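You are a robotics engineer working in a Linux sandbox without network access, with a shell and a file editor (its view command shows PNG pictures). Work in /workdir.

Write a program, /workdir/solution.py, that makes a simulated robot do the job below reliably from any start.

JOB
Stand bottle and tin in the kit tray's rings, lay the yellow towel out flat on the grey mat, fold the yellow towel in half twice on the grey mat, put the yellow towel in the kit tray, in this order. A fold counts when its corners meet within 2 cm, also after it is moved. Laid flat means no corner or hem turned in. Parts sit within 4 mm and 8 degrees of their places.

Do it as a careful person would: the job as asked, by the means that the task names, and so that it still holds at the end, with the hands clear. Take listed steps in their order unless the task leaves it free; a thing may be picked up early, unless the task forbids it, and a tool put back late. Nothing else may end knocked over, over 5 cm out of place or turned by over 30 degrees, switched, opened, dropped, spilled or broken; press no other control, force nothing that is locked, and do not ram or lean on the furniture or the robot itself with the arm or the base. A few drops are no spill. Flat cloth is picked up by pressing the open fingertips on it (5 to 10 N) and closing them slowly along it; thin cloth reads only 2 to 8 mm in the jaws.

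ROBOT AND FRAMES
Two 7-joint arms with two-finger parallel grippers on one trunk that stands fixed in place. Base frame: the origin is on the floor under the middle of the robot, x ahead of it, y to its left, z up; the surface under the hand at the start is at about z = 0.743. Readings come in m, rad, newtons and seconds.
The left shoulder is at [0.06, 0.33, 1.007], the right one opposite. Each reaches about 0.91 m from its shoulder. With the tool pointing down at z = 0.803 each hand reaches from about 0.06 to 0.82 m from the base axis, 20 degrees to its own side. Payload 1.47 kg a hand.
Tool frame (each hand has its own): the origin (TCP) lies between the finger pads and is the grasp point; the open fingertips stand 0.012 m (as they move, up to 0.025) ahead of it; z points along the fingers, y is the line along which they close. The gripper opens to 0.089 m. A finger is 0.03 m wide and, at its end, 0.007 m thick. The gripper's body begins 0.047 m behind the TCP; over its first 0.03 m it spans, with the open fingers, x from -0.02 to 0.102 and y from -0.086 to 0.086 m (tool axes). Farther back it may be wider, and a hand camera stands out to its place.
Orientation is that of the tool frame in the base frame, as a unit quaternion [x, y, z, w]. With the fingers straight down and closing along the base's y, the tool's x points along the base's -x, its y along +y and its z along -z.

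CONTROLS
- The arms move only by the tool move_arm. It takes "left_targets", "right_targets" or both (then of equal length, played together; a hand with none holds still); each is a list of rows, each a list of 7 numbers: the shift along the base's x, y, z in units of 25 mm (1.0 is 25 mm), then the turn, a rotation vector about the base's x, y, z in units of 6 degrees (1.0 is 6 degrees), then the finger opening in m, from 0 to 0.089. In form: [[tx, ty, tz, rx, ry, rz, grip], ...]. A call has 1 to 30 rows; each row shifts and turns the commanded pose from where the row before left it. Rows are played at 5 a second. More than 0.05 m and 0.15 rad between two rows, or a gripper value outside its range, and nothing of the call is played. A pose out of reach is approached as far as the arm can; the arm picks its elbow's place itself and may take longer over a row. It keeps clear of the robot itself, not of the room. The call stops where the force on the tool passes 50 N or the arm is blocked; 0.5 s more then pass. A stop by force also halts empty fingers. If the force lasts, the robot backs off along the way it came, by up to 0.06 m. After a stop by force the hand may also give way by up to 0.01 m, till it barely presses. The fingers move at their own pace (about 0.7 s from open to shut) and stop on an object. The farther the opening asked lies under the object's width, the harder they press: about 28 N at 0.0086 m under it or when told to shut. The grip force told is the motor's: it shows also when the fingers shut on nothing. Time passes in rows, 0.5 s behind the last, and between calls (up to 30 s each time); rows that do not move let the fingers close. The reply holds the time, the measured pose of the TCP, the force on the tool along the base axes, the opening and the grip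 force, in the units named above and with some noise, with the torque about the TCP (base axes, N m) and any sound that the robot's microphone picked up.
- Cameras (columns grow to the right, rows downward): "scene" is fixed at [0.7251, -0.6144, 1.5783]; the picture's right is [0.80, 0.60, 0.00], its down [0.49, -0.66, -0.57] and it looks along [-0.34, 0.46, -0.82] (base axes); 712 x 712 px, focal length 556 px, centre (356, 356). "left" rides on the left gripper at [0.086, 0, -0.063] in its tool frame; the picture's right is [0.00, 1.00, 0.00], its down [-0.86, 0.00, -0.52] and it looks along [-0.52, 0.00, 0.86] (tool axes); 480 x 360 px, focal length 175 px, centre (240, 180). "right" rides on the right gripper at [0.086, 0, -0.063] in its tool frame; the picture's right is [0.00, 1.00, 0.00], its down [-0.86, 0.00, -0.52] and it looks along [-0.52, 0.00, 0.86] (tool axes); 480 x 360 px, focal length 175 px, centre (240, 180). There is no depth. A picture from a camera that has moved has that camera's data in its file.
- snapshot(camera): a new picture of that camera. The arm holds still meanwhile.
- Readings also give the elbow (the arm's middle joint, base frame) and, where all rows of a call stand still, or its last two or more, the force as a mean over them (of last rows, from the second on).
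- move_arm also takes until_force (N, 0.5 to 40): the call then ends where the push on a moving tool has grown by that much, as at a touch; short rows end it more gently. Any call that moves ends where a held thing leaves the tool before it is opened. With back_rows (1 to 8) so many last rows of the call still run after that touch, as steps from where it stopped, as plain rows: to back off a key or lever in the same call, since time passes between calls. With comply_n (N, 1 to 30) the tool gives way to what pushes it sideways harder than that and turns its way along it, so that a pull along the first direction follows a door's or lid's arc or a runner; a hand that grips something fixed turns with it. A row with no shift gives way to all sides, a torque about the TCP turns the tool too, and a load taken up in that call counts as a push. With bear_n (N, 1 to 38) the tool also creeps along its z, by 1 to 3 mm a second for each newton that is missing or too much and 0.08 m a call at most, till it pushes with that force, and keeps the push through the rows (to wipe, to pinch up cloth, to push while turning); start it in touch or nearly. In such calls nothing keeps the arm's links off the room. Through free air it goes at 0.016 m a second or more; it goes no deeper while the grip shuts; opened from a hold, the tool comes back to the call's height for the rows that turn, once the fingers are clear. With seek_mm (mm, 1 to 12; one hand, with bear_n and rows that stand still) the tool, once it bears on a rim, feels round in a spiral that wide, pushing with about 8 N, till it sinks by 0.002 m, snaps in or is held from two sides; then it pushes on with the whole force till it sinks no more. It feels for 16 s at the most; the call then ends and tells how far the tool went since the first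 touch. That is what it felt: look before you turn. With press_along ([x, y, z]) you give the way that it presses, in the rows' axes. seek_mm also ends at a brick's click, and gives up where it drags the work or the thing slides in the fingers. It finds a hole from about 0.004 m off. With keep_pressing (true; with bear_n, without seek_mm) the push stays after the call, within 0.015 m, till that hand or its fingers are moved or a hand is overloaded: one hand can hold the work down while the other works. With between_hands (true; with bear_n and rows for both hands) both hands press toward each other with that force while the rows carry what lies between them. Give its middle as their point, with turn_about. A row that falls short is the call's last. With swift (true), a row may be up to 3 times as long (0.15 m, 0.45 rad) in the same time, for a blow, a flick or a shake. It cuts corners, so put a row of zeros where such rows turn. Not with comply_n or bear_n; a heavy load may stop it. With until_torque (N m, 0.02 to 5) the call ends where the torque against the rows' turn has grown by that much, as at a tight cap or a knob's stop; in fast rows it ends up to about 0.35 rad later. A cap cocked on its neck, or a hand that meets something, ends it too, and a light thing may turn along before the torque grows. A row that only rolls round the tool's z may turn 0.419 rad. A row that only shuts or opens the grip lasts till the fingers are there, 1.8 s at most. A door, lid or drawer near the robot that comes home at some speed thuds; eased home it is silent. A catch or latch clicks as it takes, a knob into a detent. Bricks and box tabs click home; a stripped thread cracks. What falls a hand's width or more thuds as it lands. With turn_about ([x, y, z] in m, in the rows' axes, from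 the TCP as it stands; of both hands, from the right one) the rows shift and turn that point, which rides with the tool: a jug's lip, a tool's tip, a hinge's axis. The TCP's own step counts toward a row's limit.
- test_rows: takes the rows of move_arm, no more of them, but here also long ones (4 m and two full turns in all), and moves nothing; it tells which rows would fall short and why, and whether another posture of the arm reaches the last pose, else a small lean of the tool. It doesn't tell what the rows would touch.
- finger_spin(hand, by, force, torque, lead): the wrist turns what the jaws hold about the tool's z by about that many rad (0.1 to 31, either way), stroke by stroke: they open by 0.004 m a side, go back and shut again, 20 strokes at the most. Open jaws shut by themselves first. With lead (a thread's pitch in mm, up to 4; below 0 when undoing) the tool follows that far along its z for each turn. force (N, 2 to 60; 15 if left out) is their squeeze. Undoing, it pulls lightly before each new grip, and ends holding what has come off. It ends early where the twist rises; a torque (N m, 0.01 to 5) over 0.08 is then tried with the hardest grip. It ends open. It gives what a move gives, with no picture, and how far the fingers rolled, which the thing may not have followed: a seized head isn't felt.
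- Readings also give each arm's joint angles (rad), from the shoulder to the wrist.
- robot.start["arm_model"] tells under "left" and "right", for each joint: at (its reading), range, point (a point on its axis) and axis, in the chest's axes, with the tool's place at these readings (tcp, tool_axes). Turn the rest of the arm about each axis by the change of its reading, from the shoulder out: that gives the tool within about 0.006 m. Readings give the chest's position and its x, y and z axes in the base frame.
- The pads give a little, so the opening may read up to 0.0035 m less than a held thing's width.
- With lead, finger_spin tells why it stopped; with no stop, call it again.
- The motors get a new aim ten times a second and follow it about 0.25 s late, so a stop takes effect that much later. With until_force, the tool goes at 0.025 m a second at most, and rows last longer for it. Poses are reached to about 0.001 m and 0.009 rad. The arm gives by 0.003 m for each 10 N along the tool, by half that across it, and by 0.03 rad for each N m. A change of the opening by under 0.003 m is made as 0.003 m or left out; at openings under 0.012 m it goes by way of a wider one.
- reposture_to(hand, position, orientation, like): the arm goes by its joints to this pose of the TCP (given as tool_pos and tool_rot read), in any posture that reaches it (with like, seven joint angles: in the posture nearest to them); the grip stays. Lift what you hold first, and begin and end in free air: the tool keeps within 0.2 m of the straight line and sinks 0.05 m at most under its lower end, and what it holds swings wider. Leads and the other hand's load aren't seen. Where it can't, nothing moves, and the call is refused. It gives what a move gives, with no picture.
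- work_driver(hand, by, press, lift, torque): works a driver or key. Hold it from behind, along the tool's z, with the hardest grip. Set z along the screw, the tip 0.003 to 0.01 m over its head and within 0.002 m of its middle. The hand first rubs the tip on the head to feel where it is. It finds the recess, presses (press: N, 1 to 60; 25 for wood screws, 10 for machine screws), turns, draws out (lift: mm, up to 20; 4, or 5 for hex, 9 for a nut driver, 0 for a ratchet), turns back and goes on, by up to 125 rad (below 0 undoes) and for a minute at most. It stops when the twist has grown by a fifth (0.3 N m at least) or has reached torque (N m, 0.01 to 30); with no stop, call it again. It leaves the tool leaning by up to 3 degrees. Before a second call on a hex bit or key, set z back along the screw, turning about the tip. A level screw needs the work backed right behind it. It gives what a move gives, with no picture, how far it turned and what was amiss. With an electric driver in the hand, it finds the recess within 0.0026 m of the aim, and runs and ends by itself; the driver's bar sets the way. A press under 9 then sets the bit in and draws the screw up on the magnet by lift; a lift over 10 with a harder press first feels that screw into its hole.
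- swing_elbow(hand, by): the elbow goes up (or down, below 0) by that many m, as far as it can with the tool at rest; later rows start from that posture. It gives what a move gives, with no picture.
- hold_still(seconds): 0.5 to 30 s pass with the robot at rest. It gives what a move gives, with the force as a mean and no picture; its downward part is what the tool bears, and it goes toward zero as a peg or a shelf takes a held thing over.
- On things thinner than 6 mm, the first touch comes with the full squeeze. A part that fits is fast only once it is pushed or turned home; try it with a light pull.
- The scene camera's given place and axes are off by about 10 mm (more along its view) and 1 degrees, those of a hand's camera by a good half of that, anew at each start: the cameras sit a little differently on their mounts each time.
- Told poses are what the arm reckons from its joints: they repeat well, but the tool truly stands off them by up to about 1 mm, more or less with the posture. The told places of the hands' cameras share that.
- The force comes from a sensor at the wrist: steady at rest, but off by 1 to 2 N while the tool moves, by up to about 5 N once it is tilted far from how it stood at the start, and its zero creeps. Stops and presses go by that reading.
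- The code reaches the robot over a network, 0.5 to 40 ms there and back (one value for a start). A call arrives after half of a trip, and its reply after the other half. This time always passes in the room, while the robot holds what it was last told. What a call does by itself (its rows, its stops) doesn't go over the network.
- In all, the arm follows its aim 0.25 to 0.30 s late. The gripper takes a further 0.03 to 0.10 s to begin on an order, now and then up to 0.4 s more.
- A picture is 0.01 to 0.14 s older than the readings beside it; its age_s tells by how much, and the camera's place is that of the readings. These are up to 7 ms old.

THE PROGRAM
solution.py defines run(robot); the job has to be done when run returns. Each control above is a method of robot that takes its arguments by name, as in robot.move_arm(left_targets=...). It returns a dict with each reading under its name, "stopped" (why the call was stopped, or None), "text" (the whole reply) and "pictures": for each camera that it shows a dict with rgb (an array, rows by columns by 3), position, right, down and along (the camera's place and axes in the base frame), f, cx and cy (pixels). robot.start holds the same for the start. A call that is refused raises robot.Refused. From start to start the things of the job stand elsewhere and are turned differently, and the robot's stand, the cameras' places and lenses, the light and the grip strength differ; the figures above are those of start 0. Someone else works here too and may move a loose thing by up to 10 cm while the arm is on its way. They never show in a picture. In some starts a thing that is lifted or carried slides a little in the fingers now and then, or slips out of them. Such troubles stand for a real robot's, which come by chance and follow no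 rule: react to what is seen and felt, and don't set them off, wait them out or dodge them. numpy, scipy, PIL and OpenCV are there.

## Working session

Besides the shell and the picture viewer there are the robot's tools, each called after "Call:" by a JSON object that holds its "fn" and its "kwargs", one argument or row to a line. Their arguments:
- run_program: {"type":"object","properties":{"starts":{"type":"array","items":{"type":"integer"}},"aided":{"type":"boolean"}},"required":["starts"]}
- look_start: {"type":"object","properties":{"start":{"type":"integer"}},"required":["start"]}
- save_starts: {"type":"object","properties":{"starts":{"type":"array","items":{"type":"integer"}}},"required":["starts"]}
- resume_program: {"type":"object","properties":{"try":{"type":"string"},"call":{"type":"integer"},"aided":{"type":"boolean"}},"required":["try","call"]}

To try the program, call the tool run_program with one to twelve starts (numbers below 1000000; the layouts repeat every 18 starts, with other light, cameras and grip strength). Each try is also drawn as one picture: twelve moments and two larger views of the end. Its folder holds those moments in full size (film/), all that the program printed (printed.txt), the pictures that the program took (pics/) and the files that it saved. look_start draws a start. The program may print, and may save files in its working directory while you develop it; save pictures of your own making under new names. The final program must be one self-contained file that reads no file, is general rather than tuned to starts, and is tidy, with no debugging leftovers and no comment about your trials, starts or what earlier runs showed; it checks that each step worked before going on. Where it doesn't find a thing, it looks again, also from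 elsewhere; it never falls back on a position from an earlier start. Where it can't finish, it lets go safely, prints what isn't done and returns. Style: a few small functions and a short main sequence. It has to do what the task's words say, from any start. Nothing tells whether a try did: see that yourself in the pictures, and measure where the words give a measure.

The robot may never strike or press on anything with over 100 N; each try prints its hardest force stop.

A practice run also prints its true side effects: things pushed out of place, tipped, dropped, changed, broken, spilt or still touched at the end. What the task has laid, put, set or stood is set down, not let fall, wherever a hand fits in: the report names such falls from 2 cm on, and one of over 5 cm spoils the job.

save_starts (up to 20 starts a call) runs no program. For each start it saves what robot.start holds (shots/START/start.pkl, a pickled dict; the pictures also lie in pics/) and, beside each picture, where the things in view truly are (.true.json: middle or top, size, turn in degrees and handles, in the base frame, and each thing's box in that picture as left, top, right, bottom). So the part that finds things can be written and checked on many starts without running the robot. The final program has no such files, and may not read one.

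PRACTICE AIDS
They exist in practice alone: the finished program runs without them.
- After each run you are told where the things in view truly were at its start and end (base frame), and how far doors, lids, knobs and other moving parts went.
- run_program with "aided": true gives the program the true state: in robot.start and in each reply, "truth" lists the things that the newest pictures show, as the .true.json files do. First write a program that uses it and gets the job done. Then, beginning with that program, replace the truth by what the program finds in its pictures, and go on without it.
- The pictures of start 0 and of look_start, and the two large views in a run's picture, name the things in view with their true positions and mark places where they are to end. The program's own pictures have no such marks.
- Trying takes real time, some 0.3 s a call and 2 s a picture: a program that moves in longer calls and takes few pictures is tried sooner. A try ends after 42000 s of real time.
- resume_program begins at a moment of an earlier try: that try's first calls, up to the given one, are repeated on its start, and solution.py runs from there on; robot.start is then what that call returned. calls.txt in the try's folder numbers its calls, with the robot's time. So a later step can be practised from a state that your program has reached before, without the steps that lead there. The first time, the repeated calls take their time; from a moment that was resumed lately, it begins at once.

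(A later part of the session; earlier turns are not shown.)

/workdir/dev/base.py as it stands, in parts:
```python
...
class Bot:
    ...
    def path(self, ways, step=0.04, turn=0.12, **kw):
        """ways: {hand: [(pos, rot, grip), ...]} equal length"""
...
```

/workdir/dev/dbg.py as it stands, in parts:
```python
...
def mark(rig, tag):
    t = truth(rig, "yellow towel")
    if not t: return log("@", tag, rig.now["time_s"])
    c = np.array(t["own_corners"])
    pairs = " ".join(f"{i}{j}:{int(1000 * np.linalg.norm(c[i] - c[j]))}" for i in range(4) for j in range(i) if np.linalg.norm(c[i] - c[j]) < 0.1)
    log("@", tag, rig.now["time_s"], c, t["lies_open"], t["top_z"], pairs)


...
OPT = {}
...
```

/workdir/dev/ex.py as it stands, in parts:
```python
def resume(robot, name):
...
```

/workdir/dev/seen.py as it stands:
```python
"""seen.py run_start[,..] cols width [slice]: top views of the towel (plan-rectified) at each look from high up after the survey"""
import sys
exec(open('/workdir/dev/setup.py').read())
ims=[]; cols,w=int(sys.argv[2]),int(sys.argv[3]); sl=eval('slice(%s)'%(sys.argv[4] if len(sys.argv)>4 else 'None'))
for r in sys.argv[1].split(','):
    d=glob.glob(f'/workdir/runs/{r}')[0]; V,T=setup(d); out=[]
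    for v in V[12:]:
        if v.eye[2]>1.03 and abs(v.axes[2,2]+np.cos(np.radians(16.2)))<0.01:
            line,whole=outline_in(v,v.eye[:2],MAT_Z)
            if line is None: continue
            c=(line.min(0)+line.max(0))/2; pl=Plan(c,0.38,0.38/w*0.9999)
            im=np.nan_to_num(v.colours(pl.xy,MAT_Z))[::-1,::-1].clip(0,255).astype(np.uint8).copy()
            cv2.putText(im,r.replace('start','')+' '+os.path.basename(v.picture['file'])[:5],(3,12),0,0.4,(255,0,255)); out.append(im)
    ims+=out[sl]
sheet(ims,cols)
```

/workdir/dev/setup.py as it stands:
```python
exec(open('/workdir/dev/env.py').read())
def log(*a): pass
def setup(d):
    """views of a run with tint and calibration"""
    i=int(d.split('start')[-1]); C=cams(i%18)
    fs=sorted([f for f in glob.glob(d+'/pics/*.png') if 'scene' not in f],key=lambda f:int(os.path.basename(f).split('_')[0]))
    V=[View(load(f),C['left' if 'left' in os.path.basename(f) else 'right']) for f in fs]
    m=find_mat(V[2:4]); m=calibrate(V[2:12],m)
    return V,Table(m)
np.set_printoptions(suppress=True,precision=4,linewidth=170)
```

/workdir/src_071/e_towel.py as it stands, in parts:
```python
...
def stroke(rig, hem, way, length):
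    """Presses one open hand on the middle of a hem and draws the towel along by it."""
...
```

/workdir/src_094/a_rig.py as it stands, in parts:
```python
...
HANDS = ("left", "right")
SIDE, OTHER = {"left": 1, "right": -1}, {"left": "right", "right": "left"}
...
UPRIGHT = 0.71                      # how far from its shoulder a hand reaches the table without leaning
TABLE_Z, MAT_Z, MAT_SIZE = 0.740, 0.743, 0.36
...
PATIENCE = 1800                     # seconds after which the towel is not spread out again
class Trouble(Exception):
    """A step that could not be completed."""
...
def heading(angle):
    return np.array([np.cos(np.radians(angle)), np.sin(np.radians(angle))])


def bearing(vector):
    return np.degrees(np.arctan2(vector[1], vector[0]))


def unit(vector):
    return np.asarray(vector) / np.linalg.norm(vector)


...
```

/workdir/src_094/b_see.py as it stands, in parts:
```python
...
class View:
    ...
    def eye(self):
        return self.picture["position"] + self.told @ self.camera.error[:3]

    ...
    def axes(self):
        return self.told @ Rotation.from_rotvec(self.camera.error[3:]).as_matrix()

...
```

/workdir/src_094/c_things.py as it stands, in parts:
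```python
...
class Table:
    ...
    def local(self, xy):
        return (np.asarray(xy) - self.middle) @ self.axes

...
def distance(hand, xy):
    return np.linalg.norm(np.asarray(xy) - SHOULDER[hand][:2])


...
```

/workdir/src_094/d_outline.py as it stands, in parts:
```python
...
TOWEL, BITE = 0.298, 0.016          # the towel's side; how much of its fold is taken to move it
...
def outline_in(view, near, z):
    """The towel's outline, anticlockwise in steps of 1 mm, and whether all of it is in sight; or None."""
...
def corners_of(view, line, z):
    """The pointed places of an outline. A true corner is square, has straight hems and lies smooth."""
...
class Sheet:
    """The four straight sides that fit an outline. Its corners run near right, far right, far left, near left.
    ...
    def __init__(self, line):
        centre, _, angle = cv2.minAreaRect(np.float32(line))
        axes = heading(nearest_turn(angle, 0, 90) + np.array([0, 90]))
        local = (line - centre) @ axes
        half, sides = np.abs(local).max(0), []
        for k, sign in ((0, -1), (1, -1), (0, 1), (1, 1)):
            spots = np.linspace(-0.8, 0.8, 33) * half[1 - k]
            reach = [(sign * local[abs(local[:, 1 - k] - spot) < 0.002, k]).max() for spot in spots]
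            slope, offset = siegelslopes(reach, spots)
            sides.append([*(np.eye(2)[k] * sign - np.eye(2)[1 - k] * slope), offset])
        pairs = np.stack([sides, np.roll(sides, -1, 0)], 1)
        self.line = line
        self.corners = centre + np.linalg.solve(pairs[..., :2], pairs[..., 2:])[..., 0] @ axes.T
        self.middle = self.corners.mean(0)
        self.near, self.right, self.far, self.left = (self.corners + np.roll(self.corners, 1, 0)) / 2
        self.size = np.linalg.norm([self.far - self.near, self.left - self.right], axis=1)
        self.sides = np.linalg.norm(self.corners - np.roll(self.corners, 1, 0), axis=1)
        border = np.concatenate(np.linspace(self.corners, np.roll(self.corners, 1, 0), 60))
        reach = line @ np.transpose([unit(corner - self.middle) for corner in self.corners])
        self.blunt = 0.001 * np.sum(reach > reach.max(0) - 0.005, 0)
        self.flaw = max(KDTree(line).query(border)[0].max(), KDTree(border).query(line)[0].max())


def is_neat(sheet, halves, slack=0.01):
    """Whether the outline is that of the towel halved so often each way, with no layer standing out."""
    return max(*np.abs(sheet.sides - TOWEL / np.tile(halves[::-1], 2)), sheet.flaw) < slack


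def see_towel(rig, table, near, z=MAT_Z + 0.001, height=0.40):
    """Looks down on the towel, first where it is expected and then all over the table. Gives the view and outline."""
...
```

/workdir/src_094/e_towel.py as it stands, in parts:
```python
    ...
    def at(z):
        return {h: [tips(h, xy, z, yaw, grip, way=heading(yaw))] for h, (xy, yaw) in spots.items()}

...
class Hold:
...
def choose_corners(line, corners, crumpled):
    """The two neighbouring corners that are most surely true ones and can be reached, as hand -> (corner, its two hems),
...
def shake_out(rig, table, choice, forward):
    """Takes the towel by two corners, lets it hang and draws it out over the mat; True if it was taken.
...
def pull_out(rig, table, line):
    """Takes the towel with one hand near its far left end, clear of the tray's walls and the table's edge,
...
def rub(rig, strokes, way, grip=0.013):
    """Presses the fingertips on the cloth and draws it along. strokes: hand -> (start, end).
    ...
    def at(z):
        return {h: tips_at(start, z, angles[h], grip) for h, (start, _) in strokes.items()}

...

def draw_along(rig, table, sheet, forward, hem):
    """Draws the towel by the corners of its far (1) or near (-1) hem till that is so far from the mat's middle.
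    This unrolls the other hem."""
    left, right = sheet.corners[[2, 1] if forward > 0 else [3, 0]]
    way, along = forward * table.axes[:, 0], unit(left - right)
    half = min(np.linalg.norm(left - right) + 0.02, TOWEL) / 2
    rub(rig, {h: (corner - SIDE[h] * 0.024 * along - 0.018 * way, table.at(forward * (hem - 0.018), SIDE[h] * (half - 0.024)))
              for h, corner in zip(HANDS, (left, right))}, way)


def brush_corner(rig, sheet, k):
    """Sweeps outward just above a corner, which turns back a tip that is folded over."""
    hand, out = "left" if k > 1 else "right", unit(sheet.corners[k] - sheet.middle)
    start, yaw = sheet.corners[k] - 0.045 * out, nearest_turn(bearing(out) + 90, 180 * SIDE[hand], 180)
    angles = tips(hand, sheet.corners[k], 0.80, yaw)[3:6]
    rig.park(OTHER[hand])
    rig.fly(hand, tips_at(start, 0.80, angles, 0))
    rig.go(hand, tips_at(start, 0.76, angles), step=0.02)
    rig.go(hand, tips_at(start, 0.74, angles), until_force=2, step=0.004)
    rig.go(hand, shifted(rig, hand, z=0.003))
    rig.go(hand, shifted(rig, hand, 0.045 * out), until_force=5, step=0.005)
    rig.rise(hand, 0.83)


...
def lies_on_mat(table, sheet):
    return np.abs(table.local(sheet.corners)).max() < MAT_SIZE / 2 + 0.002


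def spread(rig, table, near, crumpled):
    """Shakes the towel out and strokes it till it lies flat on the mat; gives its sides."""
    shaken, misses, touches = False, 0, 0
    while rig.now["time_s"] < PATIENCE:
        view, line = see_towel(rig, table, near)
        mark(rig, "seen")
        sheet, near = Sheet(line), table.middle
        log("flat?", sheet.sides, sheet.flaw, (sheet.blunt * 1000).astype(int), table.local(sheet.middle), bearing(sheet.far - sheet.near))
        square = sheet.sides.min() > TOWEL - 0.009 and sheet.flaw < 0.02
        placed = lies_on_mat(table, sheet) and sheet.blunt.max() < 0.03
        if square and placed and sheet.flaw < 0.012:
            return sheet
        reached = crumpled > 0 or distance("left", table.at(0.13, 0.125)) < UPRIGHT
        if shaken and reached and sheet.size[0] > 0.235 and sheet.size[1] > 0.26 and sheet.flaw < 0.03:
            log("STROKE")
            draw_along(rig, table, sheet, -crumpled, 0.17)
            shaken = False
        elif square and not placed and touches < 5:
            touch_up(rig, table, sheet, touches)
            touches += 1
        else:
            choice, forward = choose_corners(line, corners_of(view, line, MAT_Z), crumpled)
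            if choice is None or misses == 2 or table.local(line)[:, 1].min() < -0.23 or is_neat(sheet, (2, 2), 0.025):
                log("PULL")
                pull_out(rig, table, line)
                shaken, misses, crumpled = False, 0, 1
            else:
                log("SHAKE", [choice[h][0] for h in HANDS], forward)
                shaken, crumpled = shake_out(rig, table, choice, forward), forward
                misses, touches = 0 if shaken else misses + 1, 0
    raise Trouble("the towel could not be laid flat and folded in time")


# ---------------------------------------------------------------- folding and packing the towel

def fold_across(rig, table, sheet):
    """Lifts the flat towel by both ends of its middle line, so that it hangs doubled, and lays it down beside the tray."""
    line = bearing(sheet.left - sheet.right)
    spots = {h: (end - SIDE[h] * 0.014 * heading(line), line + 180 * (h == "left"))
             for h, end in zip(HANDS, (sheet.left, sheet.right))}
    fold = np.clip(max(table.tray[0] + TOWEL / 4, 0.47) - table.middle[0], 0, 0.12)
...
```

View /tmp/a.png

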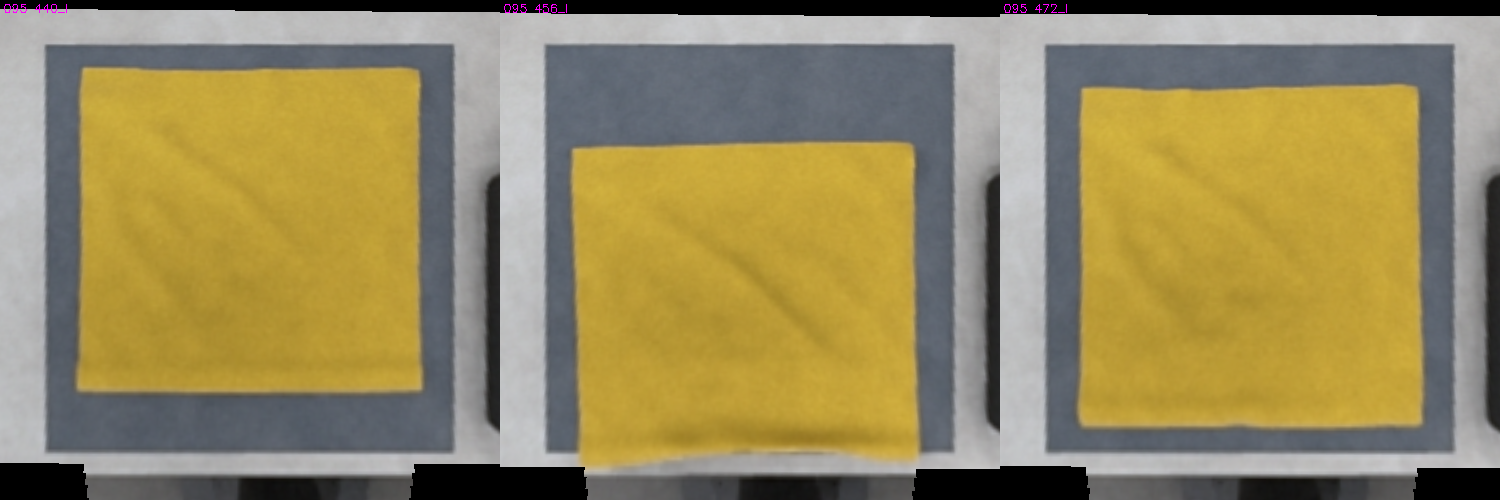

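```bash
cd /workdir && cat dev/nip.py | head -30; grep -n "nip\|RESULT" runs/094_start57/log.txt runs/094_start60/log.txt | cut -c1-200; grep -n " 3[5-9][0-9]\.. s" runs/094_start57/calls.txt | grep snapshot | tr '\n' ' '; ls runs/094_start57/pics | grep png | grep -v scene | tr '\n' ' '
```

```text
"""nip.py run starts: pictures round the nip"""
import sys,re
exec(open('/workdir/dev/setup.py').read())
ims=[]
for s in sys.argv[2].split(','):
    d=f'/workdir/runs/{sys.argv[1]}_start{s}'; V,T=setup(d)
    idx=[i for i,v in enumerate(V) if i>14 and 'right' in v.picture['file'] and 'right' in V[i-1].picture['file'] and 'right' in V[i-2].picture['file'] and v.picture['position'][2]<0.86 and V[i-1].picture['position'][2]<0.93 and abs(v.picture['right'][1])>0.9 and abs(v.eye[1]-T.middle[1]+0.09)<0.03]
    for i in idx:
        tops=[j for j in range(len(V)) if V[j].eye[2]>1.0 and abs(V[j].axes[2,2]+np.cos(np.radians(16.2)))<0.01]
        def top(j):
            v=V[j]; line,_=outline_in(v,v.eye[:2],MAT_Z); c=(line.min(0)+line.max(0))/2; pl=Plan(c,0.22,0.22/340*0.9999)
            return np.nan_to_num(v.colours(pl.xy,MAT_Z+.004))[::-1,::-1].clip(0,255).astype(np.uint8)[:340,:340].copy()
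        def near(j): return cv2.resize(V[j].picture['rgb'][90:330,120:360],(340,340),interpolation=cv2.INTER_CUBIC)
        row=[top(max(j for j in tops if j<i-2)),near(i-1),near(i),top(min(j for j in tops if j>i))]
        cv2.putText(row[0],s+' '+os.path.basename(V[i].picture['file'])[:3],(3,14),0,0.5,(255,0,255)); ims+=row
sheet(ims,4)
runs/094_start57/log.txt:49:@ RESULT 311.2 [[.49 .004 .745] [.494 -.293 .744] [.497 -.298 .745] [.494 . .744]] .52 .756 21:5 30:5
runs/094_start57/log.txt:59:@ RESULT 360.3 [[.481 -.114 .747] [.485 -.125 .744] [.486 -.114 .744] [.485 -.112 .745]] .25 .768 10:12 20:5 21:11 30:4 31:13 32:2
runs/094_start57/log.txt:63:nip .006 [.5603 -.2462 .7733]
runs/094_start57/log.txt:64:@ RESULT 386.8 [[.464 -.396 .747] [.481 -.383 .745] [.479 -.374 .746] [.477 -.375 .748]] .27 .766 10:21 20:26 21:9 30:24 31:9 32:3
runs/094_start57/log.txt:96:@ RESULT 598.0 [[.491 .006 .745] [.491 -.293 .745] [.494 -.296 .745] [.494 . .744]] .53 .755 21:4 30:6
runs/094_start57/log.txt:107:@ RESULT 649.1 [[.487 -.113 .746] [.491 -.126 .744] [.49 -.112 .744] [.492 -.111 .746]] .26 .759 10:13 20:3 21:14 30:5 31:15 32:3
runs/094_start57/log.txt:111:nip .0044 [.5652 -.2449 .7706]
runs/094_start57/log.txt:112:@ RESULT 673.0 [[.476 -.384 .749] [.48 -.389 .745] [.48 -.384 .746] [.479 -.386 .748]] .26 .758 10:7 20:5 21:5 30:3 31:4 32:3
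runs/094_start60/log.txt:71:@ RESULT 420.1 [[.49 .007 .744] [.491 -.29 .747] [.493 -.292 .746] [.495 .002 .744]] .53 .752 21:3 30:7
runs/094_start60/log.txt:79:@ RESULT 467.4 [[.49 -.109 .747] [.493 -.116 .744] [.496 -.105 .745] [.497 -.105 .746]] .26 .761 10:8 20:7 21:11 30:8 31:11 32:1
runs/094_start60/log.txt:83:nip .008 [.5626 -.2396 .773]
runs/094_start60/log.txt:84:@ RESULT 493.5 [[.458 -.404 .745] [.477 -.388 .745] [.473 -.384 .747] [.472 -.383 .748]] .27 .765 10:24 20:25 21:6 30:25 31:7 32:1
runs/094_start60/log.txt:155:@ RESULT 979.4 [[.491 -.292 .76] [.499 -.287 .748] [.493 -.002 .749] [.497 -.007 .761]] .52 .761 10:15 32:13
263:263 360.3 s snapshot 264:264 360.5 s snapshot 269:269 366.5 s snapshot 270:270 366.6 s snapshot 273:273 370.9 s snapshot 277:277 376.0 s snapshot 282:282 386.8 s snapshot 283:283 387.0 s snapshot 286:286 388.9 s snapshot 287:287 389.1 s snapshot 000_left.png 000_right.png 003_left.png 007_right.png 013_left.png 015_left.png 018_left.png 020_left.png 027_right.png 030_right.png 032_right.png 035_right.png 043_left.png 046_left.png 065_right.png 068_right.png 072_right.png 079_left.png 082_left.png 101_right.png 104_right.png 112_right.png 115_right.png 124_right.png 127_right.png 131_right.png 135_right.png 139_right.png 142_right.png 149_right.png 152_right.png 163_right.png 166_right.png 170_right.png 176_left.png 189_right.png 218_left.png 235_left.png 256_left.png 262_left.png 266_left.png 268_left.png 272_right.png 276_left.png 277_right.png 288_left.png 294_right.png 298_right.png 302_right.png 308_right.png 312_right.png 329_left.png 341_left.png 360_left.png 372_right.png 389_left.png 392_left.png 408_left.png 428_left.png 434_left.png 438_left.png 440_left.png 443_right.png 447_left.png 448_right.png 459_left.png 465_right.png 469_right.png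 473_right.png 478_right.png 
```

```bash
cd /workdir && python3 dev/nip.py 094 57,60,61,59
```

```text
(no output)
```

View /tmp/a.png

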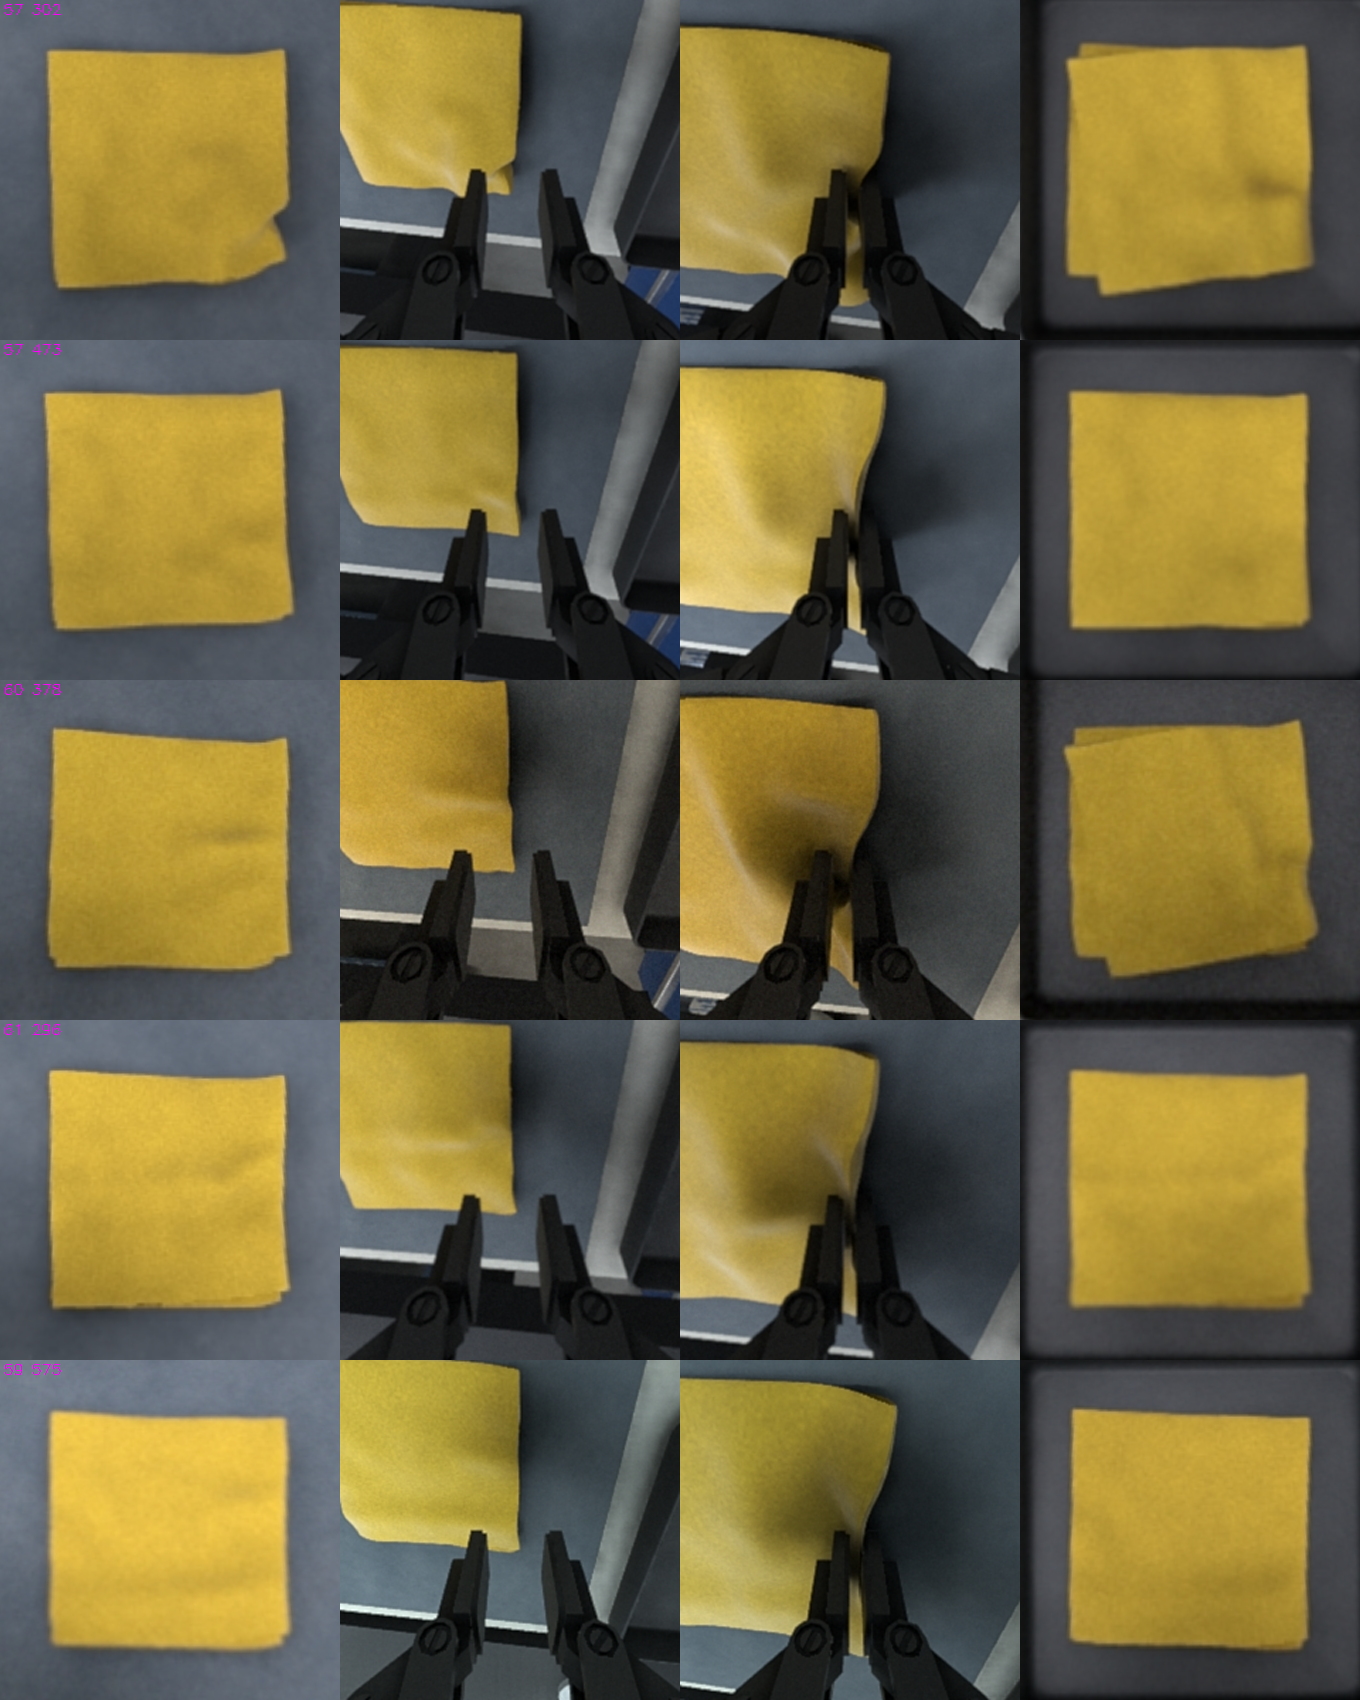

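```bash
cd /workdir && python3 dev/seen.py 094_start58,094_start59 7 280
```

```text
(no output)
```

View /tmp/a.png

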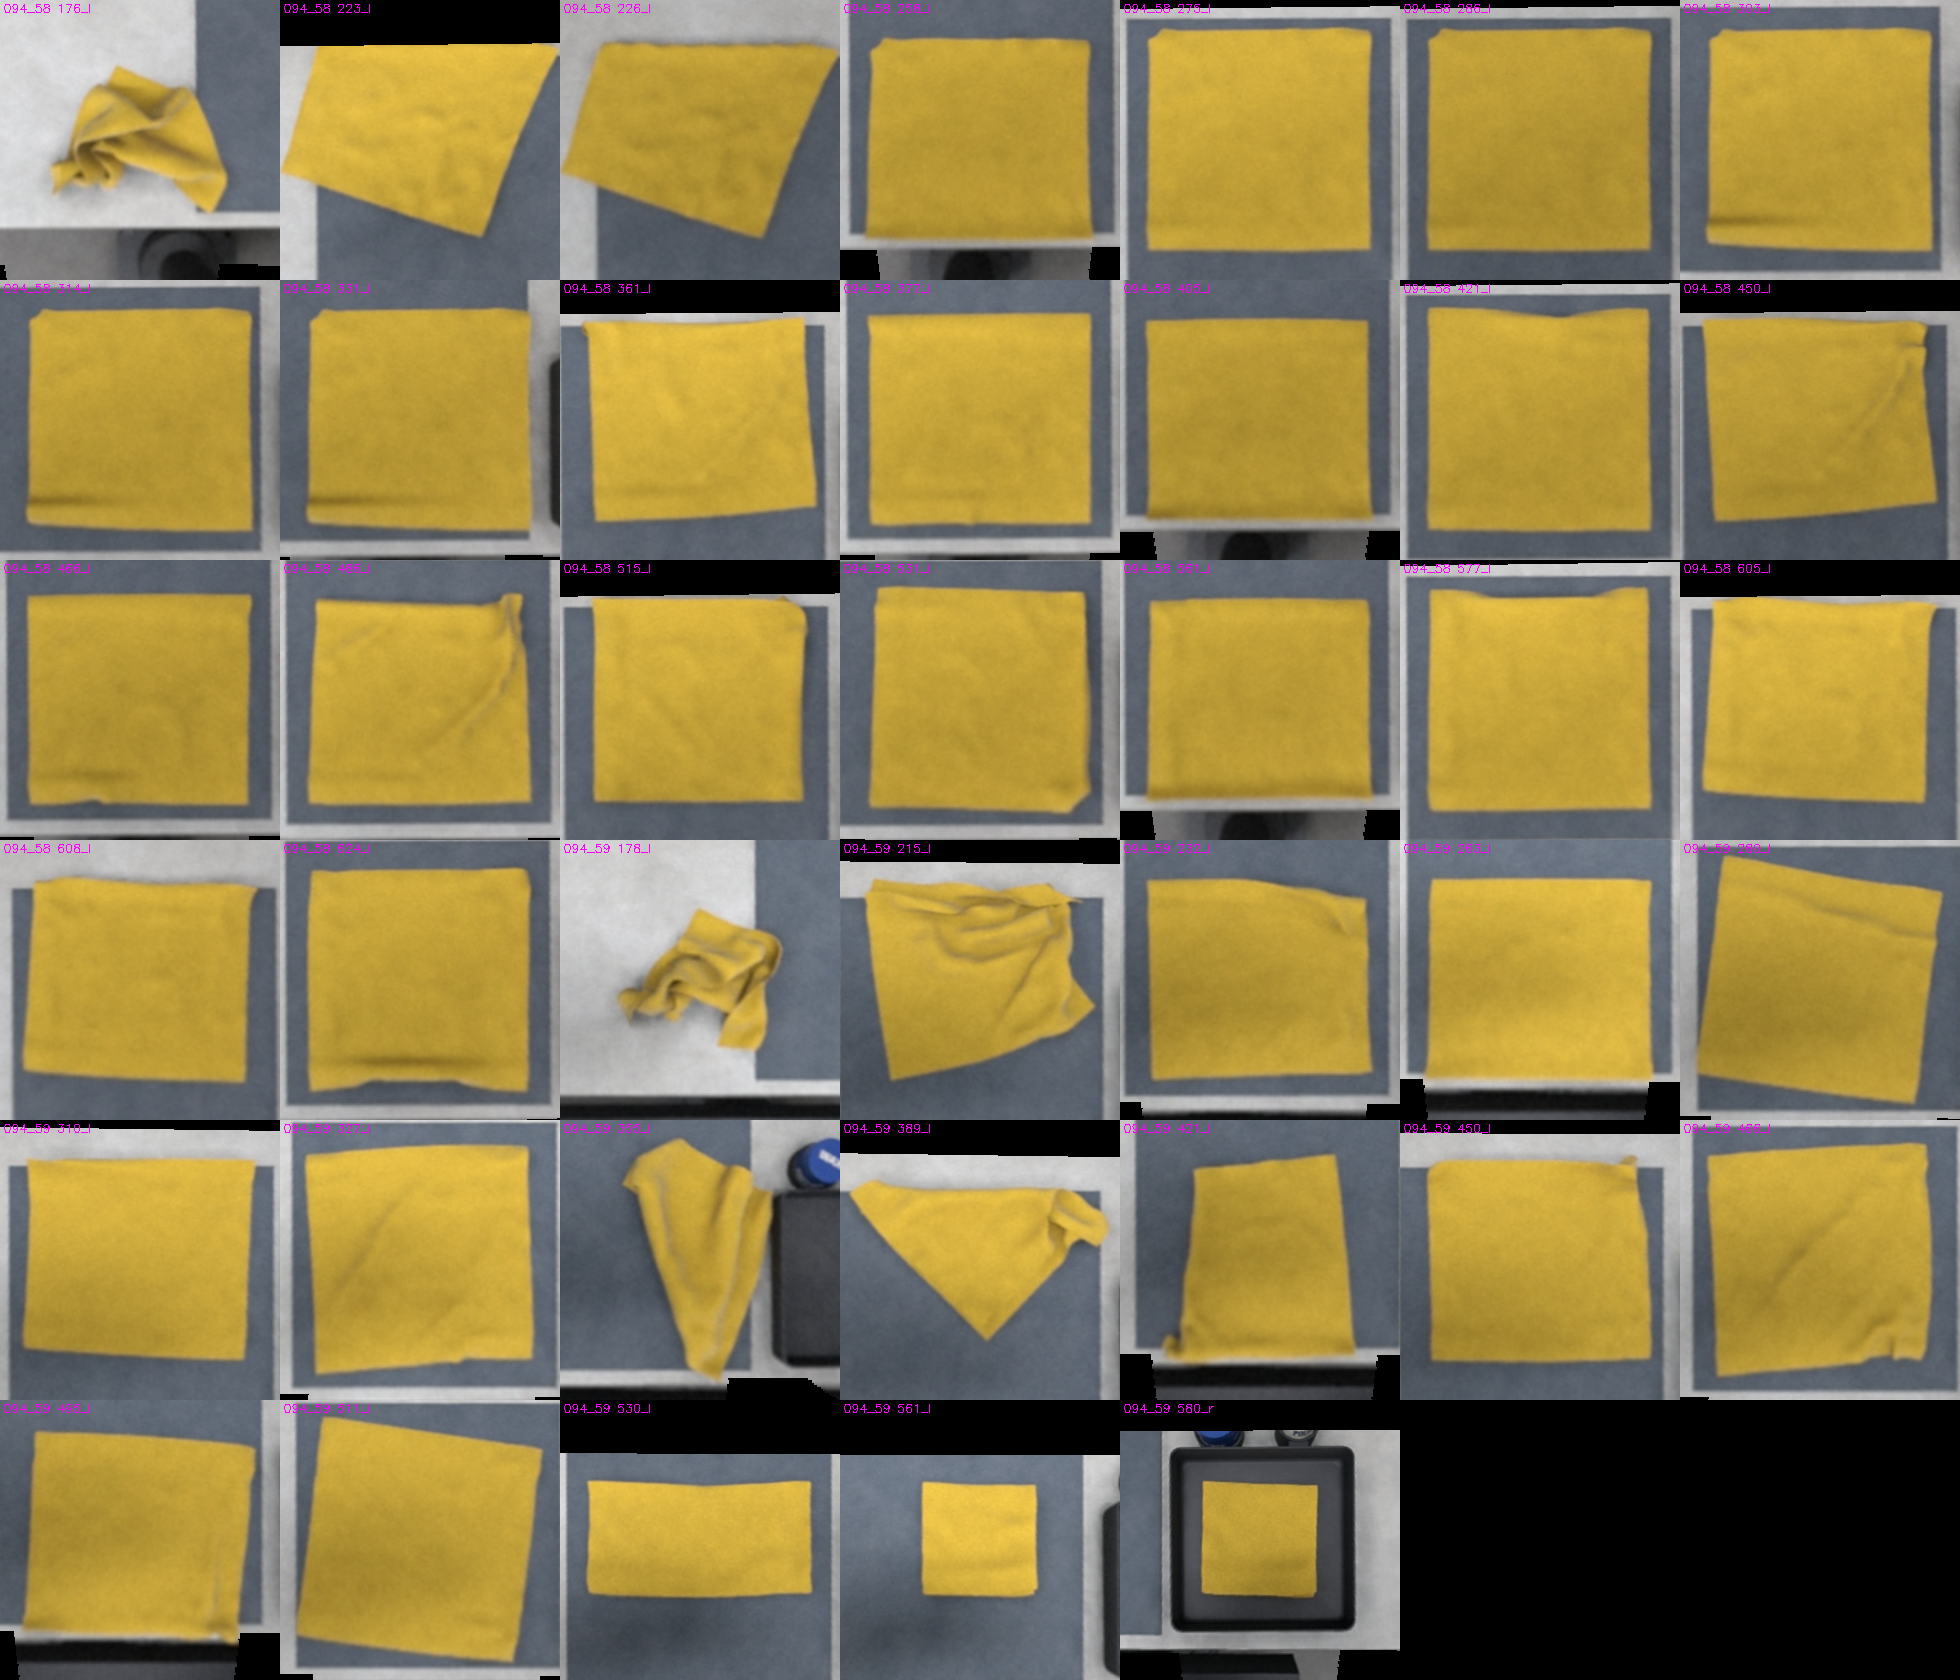

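```bash
cd /workdir && ls runs/094_start59 runs/094_start59/film; grep -n -B1 -A3 "STROKE" runs/094_start59/log.txt | cut -c1-200 | head -60; grep -n " \(35[1-9]\|36.\|37[0-5]\)\.. s" runs/094_start59/calls.txt; grep -h -A2 "STROKE" runs/0{89,73}_start{36,18,23,0,5,41}/log.txt 2>/dev/null | grep flat | cut -c1-120
```

```text
runs/094_start59:
calls.txt
film
film.png
log.txt
pics
printed.txt
solution.py

runs/094_start59/film:
00_0s.png
01_63s.png
02_123s.png
03_151s.png
04_225s.png
05_350s.png
06_432s.png
07_574s.png
08_708s.png
09_788s.png
10_874s.png
11_902s.png
40-flat? [.2779 .1885 .2714 .2834] .016 [24 22 36 19] [.081 -.0054] 9.1
41:STROKE
42-@ seen 294.8 [[.239 .045 .744] [.251 -.249 .749] [.43 -.224 .751] [.48 .047 .748]] .86 .764 
43-flat? [.2942 .2378 .2968 .283] .0157 [19 20 19 20] [-.0209 -.0025] 1.229
44-SHAKE [[.2408 .0445] [.2513 -.2486]] -1
--
50-flat? [.3004 .2715 .2954 .2688] .0046 [22 20 21 19] [-.0511 -.0004] .0714
51:STROKE
52-@ seen 375.5 [[.269 .085 .744] [.228 -.209 .744] [.512 -.246 .744] [.56 .047 .745]] .99 .754 
53-flat? [.2997 .2869 .298 .2978] .0063 [22 19 20 20] [-.0045 .0144] -7.2
54-SHAKE [[.5596 .0461] [.5105 -.2448]] 1
--
60-flat? [.299 .2734 .2985 .2565] .0065 [20 19 16 20] [.0558 .0038] -2.6
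61:STROKE
62-   !! stop 446.3 stopped in row 11 (right hand): the arm was blocked; the commanded pose is now the measured one
63-@ seen 458.2 [[.235 .051 .744] [.256 -.239 .744] [.541 -.233 .744] [.53 .063 .744]] .99 .755 
64-flat? [.2935 .2885 .3001 .299] .0094 [21 22 21 20] [-.0005 .0047] 2.6
--
94-flat? [.2982 .2713 .2897 .2713] .011 [21 17 32 19] [.0535 -.0104] 2.6
95:STROKE
96-   !! stop 695.8 stopped in row 9 (right hand): the arm was blocked; the commanded pose is now the measured one
97-@ seen 707.7 [[.238 .05 .744] [.26 -.224 .744] [.548 -.23 .746] [.534 .062 .744]] .98 .758 
98-flat? [.2882 .2898 .3001 .2995] .01 [24 20 20 20] [.0025 .005] 1.695
--
105-flat? [.2851 .264 .2995 .2726] .0111 [18 21 20 18] [-.0585 -.0113] -4.4
106:STROKE
107-@ seen 788.1 [[.261 .082 .744] [.226 -.208 .744] [.511 -.248 .744] [.555 .047 .744]] 1. .755 
108-flat? [.297 .2936 .2996 .3004] .0079 [21 20 20 21] [-.0077 .0125] -7.0
109-===== fold_across
237:237 351.3 s move_arm
238:238 351.3 s snapshot
239:239 351.5 s snapshot
240:240 353.4 s reposture_to
241:241 354.7 s move_arm
242:242 358.0 s reposture_to
243:243 359.3 s move_arm
244:244 360.4 s move_arm
245:245 361.8 s move_arm
246:246 363.1 s move_arm
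247:247 365.5 s move_arm
248:248 366.6 s move_arm
249:249 367.8 s move_arm
250:250 371.0 s reposture_to
251:251 372.3 s move_arm
252:252 374.2 s reposture_to
253:253 375.5 s move_arm
254:254 375.6 s snapshot
255:255 375.8 s snapshot
flat? [.2953 .2996 .3017 .2958] .006 [.0031 .0057 .006 .0017] [.0048 -.0003] -.5277
flat? [.294 .283 .2929 .2998] .0135 [.0021 .0003 .0061 .0036] [.0065 -.0015] .0199
flat? [.3002 .298 .2966 .2982] .0066 [.0036 .0005 .0035 .0066] [-.006 -.0004] -.3546
flat? [.293 .2875 .2942 .2976] .0145 [.0038 .0015 .0052 .0145] [-.0142 .0052] -1.652
flat? [.296 .3002 .301 .2942] .0046 [.0088 -.0012] -1.061
flat? [.2815 .3027 .3022 .2884] .021 [.0128 -.0011] -.3591
flat? [.3001 .2683 .2963 .2863] .0076 [-.0179 .0117] -6.4
flat? [.2949 .2872 .3011 .3001] .0057 [.0142 -.001] .5532
flat? [.3005 .2948 .2952 .3003] .004 [-.0103 -.0001] -.5153
```

```bash
cd /workdir && cat dev/mock.py | head -120; cat dev/t_mock.py
```

```text
"""A kinematic stand-in for the robot, to catch Python errors and to list commanded poses."""
import pickle, numpy as np, cv2
from scipy.spatial.transform import Rotation as R
class Mock:
    class Refused(Exception): pass
    def __init__(s,i,mat):
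        s.start=pickle.load(open(f'/workdir/shots/{i}/start.pkl','rb')); s.mat=np.array(mat); s.t=0; s.poly=None; s.trace=[]
        s.p={h:np.array(s.start[h+'_tool_pos']) for h in ('left','right')}; s.r={h:R.from_quat(s.start[h+'_tool_rot']) for h in s.p}; s.g={h:.089 for h in s.p}
        s.cam={h:(s.r[h].inv().apply(np.array(s.start['pictures'][h]['position'])-s.p[h]),s.r[h].inv().apply([s.start['pictures'][h][k] for k in ('right','down','along')])) for h in s.p}
    def reply(s):
        o=dict(stopped=None,text='',time_s=s.t)
        for h in s.p: o.update({h+'_tool_pos':s.p[h].tolist(),h+'_tool_rot':s.r[h].as_quat().tolist(),h+'_finger_gap':max(s.g[h],.003),h+'_finger_force':20,h+'_wrist_force':[0,0,0],h+'_ft_torque':[0,0,0]})
        s.trace.append([s.t,*s.p['left'],*s.p['right']]); return o
    def move_arm(s,**k):
        n={len(k[h+'_targets']) for h in s.p if h+'_targets' in k}; assert len(n)==1 and 1<=min(n)<=30,n
        for h in s.p:
            for r in k.get(h+'_targets',[]):
                assert np.isfinite(r).all() and np.linalg.norm(r[:3])*.025<=.0501 and np.radians(np.linalg.norm(r[3:6])*6)<=.1501 and 0<=r[6]<=.089,r
                s.p[h]=s.p[h]+np.array(r[:3])*.025; s.r[h]=R.from_rotvec(np.array(r[3:6])*6,degrees=True)*s.r[h]; s.g[h]=r[6]
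                if 'until_force' in k: s.p[h][2]=max(s.p[h][2],.757 if r[6]>.08 else .766)
        s.t+=min(n)*.2+.5; return s.reply()
    def reposture_to(s,hand,position,orientation,like): s.p[hand]=np.array(position); s.r[hand]=R.from_quat(orientation); s.t+=2; return s.reply()
    def hold_still(s,seconds): s.t+=seconds; return s.reply()
    def snapshot(s,camera):
        p=dict(s.start['pictures'][camera]); eye=s.p[camera]+s.r[camera].apply(s.cam[camera][0]); A=s.r[camera].apply(s.cam[camera][1])
        v,u=np.indices((360,480)); d=np.stack([(u+.5-p['cx'])/p['f'],(v+.5-p['cy'])/p['f'],np.ones(u.shape)],-1)@A
        xy=(eye+d*(.743-eye[2])/np.minimum(d[...,2:],-1e-3))[...,:2]-s.mat
        im=np.full((360,480,3),180,np.uint8); im[np.abs(xy).max(-1)<.18]=(80,87,97); im[np.abs(xy-[-.047,-.318]).max(-1)<.115]=(50,50,50)
        c,h=s.poly; im[(np.abs(xy-c)<h).all(-1)]=(220,180,50)
        p.update(rgb=im,position=eye,right=A[0],down=A[1],along=A[2]); return dict(pictures={camera:p})
import sys,os; sys.path.insert(0,'/workdir/dev'); os.chdir('/tmp')
from mock import *
exec(open('/workdir/solution.py').read())
def log(*a): print(*[fmt(x) for x in a])
OPT.update(BASE); OPT['limit']=1e9
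for i,mat in ((0,(.395,-.095)),(3,(.595,-.145)),(9,(.495,.055)),(2,(.545,.005)),(13,(.595,-.095))):
    m=Mock(i,mat); rig=Rig(m); T=Table(np.array([*mat,0.])); T.tray=np.array([mat[0]-.047,mat[1]-.318,0]); T.obstacles=np.array([[9.,9]])
    worst=[]
    old=m.move_arm
    def mv(**k):
        o=old(**k)
        for h in HANDS:
            x,y,z=m.p[h]-m.r[h].apply([0,0,.247])-SHOULDER[h]; worst.append(np.hypot(np.hypot(x,y)-.076,z))
        return o
    m.move_arm=mv
    def chk(n): print('   ##',i,n,round(max(worst),3)); worst.clear()
    for hand,th,top in (('right',BOTTLE,heading(30)),('left',BOTTLE,heading(200)),('right',TIN,heading(-90))):
        holds=lambda *a:True
        stand_up(rig,T,hand,th,T.at(-.05,0),top); chk('stand'+hand+th.name); rig.park(hand)
    m.poly=(np.array([0,0]),np.array([.149,.149])); v,line=see_towel(rig,T,T.middle); sh=Sheet(line); worst.clear()
    for f in (1,-1):
        ch,fw=choose_corners(line,corners_of(v,line,MAT_Z),-f); shake_out(rig,T,ch,fw); chk(f'shake{fw}')
        m.poly=(np.array([f*.055,0]),np.array([.13,.149])); s2=Sheet(see_towel(rig,T,T.middle)[1]); worst.clear(); draw_along(rig,T,s2,-f,.17); chk('stroke')
        m.poly=(np.array([0,0]),np.array([.149,.149]))
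    for k in range(4):
        unroll_corner(rig,sh,k); chk(f'corner{k}'); rig.park('left'); rig.park('right')
    pull_out(rig,T,line); chk('pull')
    for c in ((-.047,-.318),(-.04,-.04)):
        m.poly=(np.array(c),np.array([.075,.075])); pull_out(rig,T,see_towel(rig,T,T.at(*c))[1]); chk('pull2')
    m.poly=(np.array([0,0]),np.array([.149,.149]))
    fold_across(rig,T,sh); chk('f1')
    m.poly=(np.array([-.047,0]),np.array([.075,.149])); sh=Sheet(see_towel(rig,T,T.middle)[1]); worst.clear(); hc=has_cloth; has_cloth=lambda *a:True
    fold_along(rig,T,sh); chk('f2')
    m.poly=(np.array([-.047,-.025]),np.array([.075,.075])); sh=Sheet(see_towel(rig,T,T.middle)[1]); worst.clear(); locate_tray=lambda *a:None
    drag_to_tray(rig,T,sh); chk('drag'); has_cloth=hc; set_down(rig)
```

```bash
cd /workdir && python3 - <<'E'
import re
p='src/e_towel.py'; s=open(p).read()
a=s.index('def draw_along'); b=s.index('def brush_corner')
s=s[:a]+'''def draw_along(rig, table, sheet, forward, hem, inset=0.018):
    """Draws the towel by the corners of its far (1) or near (-1) hem till that is so far from the mat's middle.
    This unrolls the other hem."""
    left, right = sheet.corners[[2, 1] if forward > 0 else [3, 0]]
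    way, along = forward * table.axes[:, 0], unit(left - right)
    half = min(np.linalg.norm(left - right) + 0.02, TOWEL) / 2
    rub(rig, {h: (corner - SIDE[h] * 0.024 * along - inset * way, table.at(forward * (hem - inset), SIDE[h] * (half - 0.024)))
              for h, corner in zip(HANDS, (left, right))}, way)


'''+s[b:]
a=s.index('def spread'); b=s.index('# ---------------------------------------------------------------- folding and packing')
s=s[:a]+'''def spread(rig, table, near, crumpled):
    """Shakes the towel out and strokes it till it lies flat on the mat; gives its sides.
    A hem that stays tucked under is pushed off the mat, whose edge then catches it in the next stroke."""
    rolled, misses, touches = False, 0, 0
    sides = (1, -1) if distance("left", table.at(0.13, 0.125)) < UPRIGHT else (1,)
    while rig.now["time_s"] < PATIENCE:
        view, line = see_towel(rig, table, near)
        mark(rig, "seen")
        sheet, near = Sheet(line), table.middle
        log("flat?", sheet.sides, sheet.flaw, (sheet.blunt * 1000).astype(int), table.local(sheet.middle), bearing(sheet.far - sheet.near), sheet.ragged[1], sheet.ragged[-1])
        flat = sheet.sides.min() > TOWEL - 0.009 and sheet.flaw < 0.012 and sheet.blunt.max() < 0.03
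        if flat and lies_on_mat(table, sheet) and not OPT.get("again"):
            return sheet
        if flat and OPT.get("again"): flat, touches, crumpled = False, 9, OPT["again"].pop(0)  #D
        if rolled and crumpled in sides and sheet.size[0] > 0.235 and sheet.size[1] > 0.26 and sheet.flaw < 0.03:
            log("STROKE")
            draw_along(rig, table, sheet, -crumpled, 0.17)
            rolled = False
        elif flat and touches < 4:
            log("CENTRE")
            draw_along(rig, table, sheet, 1 if table.local(sheet.middle)[0] < 0 else -1, TOWEL / 2)
            touches += 1
        elif sheet.size[0] > 0.27 and sheet.size[1] > 0.285 and sheet.flaw < 0.025 and touches < 2:
            crumpled = max(sides, key=lambda side: sheet.ragged[side] + 0.004 * (side == crumpled))
            log("PUSH", crumpled)
            draw_along(rig, table, sheet, crumpled, 0.203, 0.04)
            rolled, touches = True, touches + 1
        else:
            choice, forward = choose_corners(line, corners_of(view, line, MAT_Z), crumpled)
            if choice is None or misses == 2 or table.local(line)[:, 1].min() < -0.23 or is_neat(sheet, (2, 2), 0.025):
                log("PULL")
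                pull_out(rig, table, line)
                rolled, misses, crumpled = False, 0, 1
            else:
                log("SHAKE", [choice[h][0] for h in HANDS], forward)
                rolled, crumpled = shake_out(rig, table, choice, forward), forward
                misses, touches = 0 if rolled else misses + 1, 0
    raise Trouble("the towel could not be laid flat and folded in time")


'''+s[b:]
open(p,'w').write(s)
p='src/d_outline.py'; s=open(p).read()
s=s.replace('''        self.flaw = max(KDTree''','''        ahead, aside = ((line - self.middle) @ heading(bearing(self.far - self.near) + np.array([0, 90]))).T
        inner = ahead[abs(aside) < self.size[1] / 2 - 0.006]
        self.ragged = {side: np.ptp(np.append(inner[side * inner > self.size[0] / 2 - 0.03], side * self.size[0] / 2)) for side in (1, -1)}
        self.flaw = max(KDTree''')
open(p,'w').write(s)
E
cat > dev/r7.py <<'E'
def run(robot):
    rig, table = resume(robot, NAME)
    OPT["limit"] += 200
    OPT["again"] = list(AGAIN)
    try: spread(rig, table, table.middle, CRUMPLED)
    except Trouble as t: log("TROUBLE", t)
NAME, CRUMPLED, AGAIN = "094_start63", -1, [-1, 1]
E
cat > /tmp/t.py <<'E'
exec(open('/workdir/dev/setup.py').read())
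for r in ('094_start58','094_start63','094_start59'):
    V,T=setup('/workdir/runs/'+r); print(r)
    for v in V[12:]:
        if v.eye[2]>1.03 and abs(v.axes[2,2]+np.cos(np.radians(16.2)))<0.01:
            line,whole=outline_in(v,v.eye[:2],MAT_Z)
            if line is None: continue
            s=Sheet(line)
            if s.size[0]>.27 and s.size[1]>.285: print(os.path.basename(v.picture['file'])[:5],s.sides,round(s.flaw,4),'far %.1f near %.1f'%(s.ragged[1]*1e3,s.ragged[-1]*1e3))
E
python3 /tmp/t.py; dev/mx.sh r7
```

```text
094_start58
258_l [0.3031 0.2713 0.2899 0.2711] 0.0117 far 14.1 near 2.5
275_l [0.3012 0.3012 0.2971 0.297 ] 0.0094 far 14.6 near 3.7
286_l [0.3005 0.3011 0.2973 0.2965] 0.0099 far 14.0 near 2.9
303_l [0.3017 0.3039 0.2962 0.2892] 0.0098 far 12.0 near 13.2
314_l [0.3017 0.3047 0.2967 0.2892] 0.0104 far 11.5 near 13.2
331_l [0.3016 0.3033 0.2954 0.2879] 0.0128 far 13.5 near 14.5
377_l [0.298  0.2846 0.2981 0.2823] 0.0036 far 3.0 near 3.7
405_l [0.297  0.2719 0.2986 0.2709] 0.0059 far 4.1 near 3.3
421_l [0.3004 0.2866 0.2967 0.3026] 0.0138 far 14.1 near 4.2
466_l [0.2949 0.2859 0.2999 0.2805] 0.0055 far 3.1 near 7.9
486_l [0.3026 0.2668 0.281  0.2767] 0.0172 far 42.5 near 3.6
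531_l [0.2978 0.2985 0.2833 0.2976] 0.0212 far 11.0 near 19.7
577_l [0.3    0.2863 0.2952 0.2911] 0.0121 far 14.5 near 4.5
624_l [0.2974 0.2852 0.2994 0.2851] 0.0141 far 7.0 near 14.7
094_start63
308_l [0.2975 0.2701 0.295  0.27  ] 0.0141 far 16.4 near 2.2
328_l [0.2981 0.2819 0.2982 0.2845] 0.0114 far 14.8 near 4.0
357_l [0.3053 0.2723 0.2754 0.2718] 0.0185 far 14.4 near 10.1
373_l [0.291  0.285  0.2983 0.2881] 0.0158 far 3.8 near 15.5
421_l [0.297  0.2845 0.297  0.2821] 0.0045 far 3.0 near 1.0
450_l [0.2991 0.273  0.2988 0.273 ] 0.0053 far 2.7 near 3.5
466_l [0.2968 0.2877 0.3003 0.2877] 0.0135 far 2.6 near 16.0
495_l [0.2994 0.2711 0.2994 0.2706] 0.0041 far 3.0 near 1.0
514_l [0.2986 0.2855 0.2979 0.2822] 0.0043 far 3.1 near 2.0
542_l [0.2982 0.2748 0.2976 0.2717] 0.0053 far 2.2 near 3.1
558_l [0.2966 0.2884 0.2991 0.297 ] 0.0124 far 1.8 near 14.2
587_l [0.2981 0.2684 0.2981 0.272 ] 0.0053 far 2.7 near 3.8
606_l [0.2998 0.2851 0.2965 0.2823] 0.004 far 2.9 near 2.3
094_start59
263_l [0.3002 0.2729 0.2966 0.2692] 0.0055 far 3.9 near 4.3
280_l [0.3007 0.2878 0.2979 0.2983] 0.0064 far 11.8 near 4.8
327_l [0.2942 0.2889 0.3002 0.2994] 0.009 far 7.8 near 12.5
450_l [0.299  0.2725 0.2902 0.2722] 0.0109 far 34.8 near 10.3
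466_l [0.2888 0.2909 0.3012 0.3001] 0.0098 far 10.1 near 39.1
511_l [0.2982 0.2938 0.3001 0.3012] 0.0077 far 8.2 near 5.7
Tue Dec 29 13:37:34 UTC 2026
```

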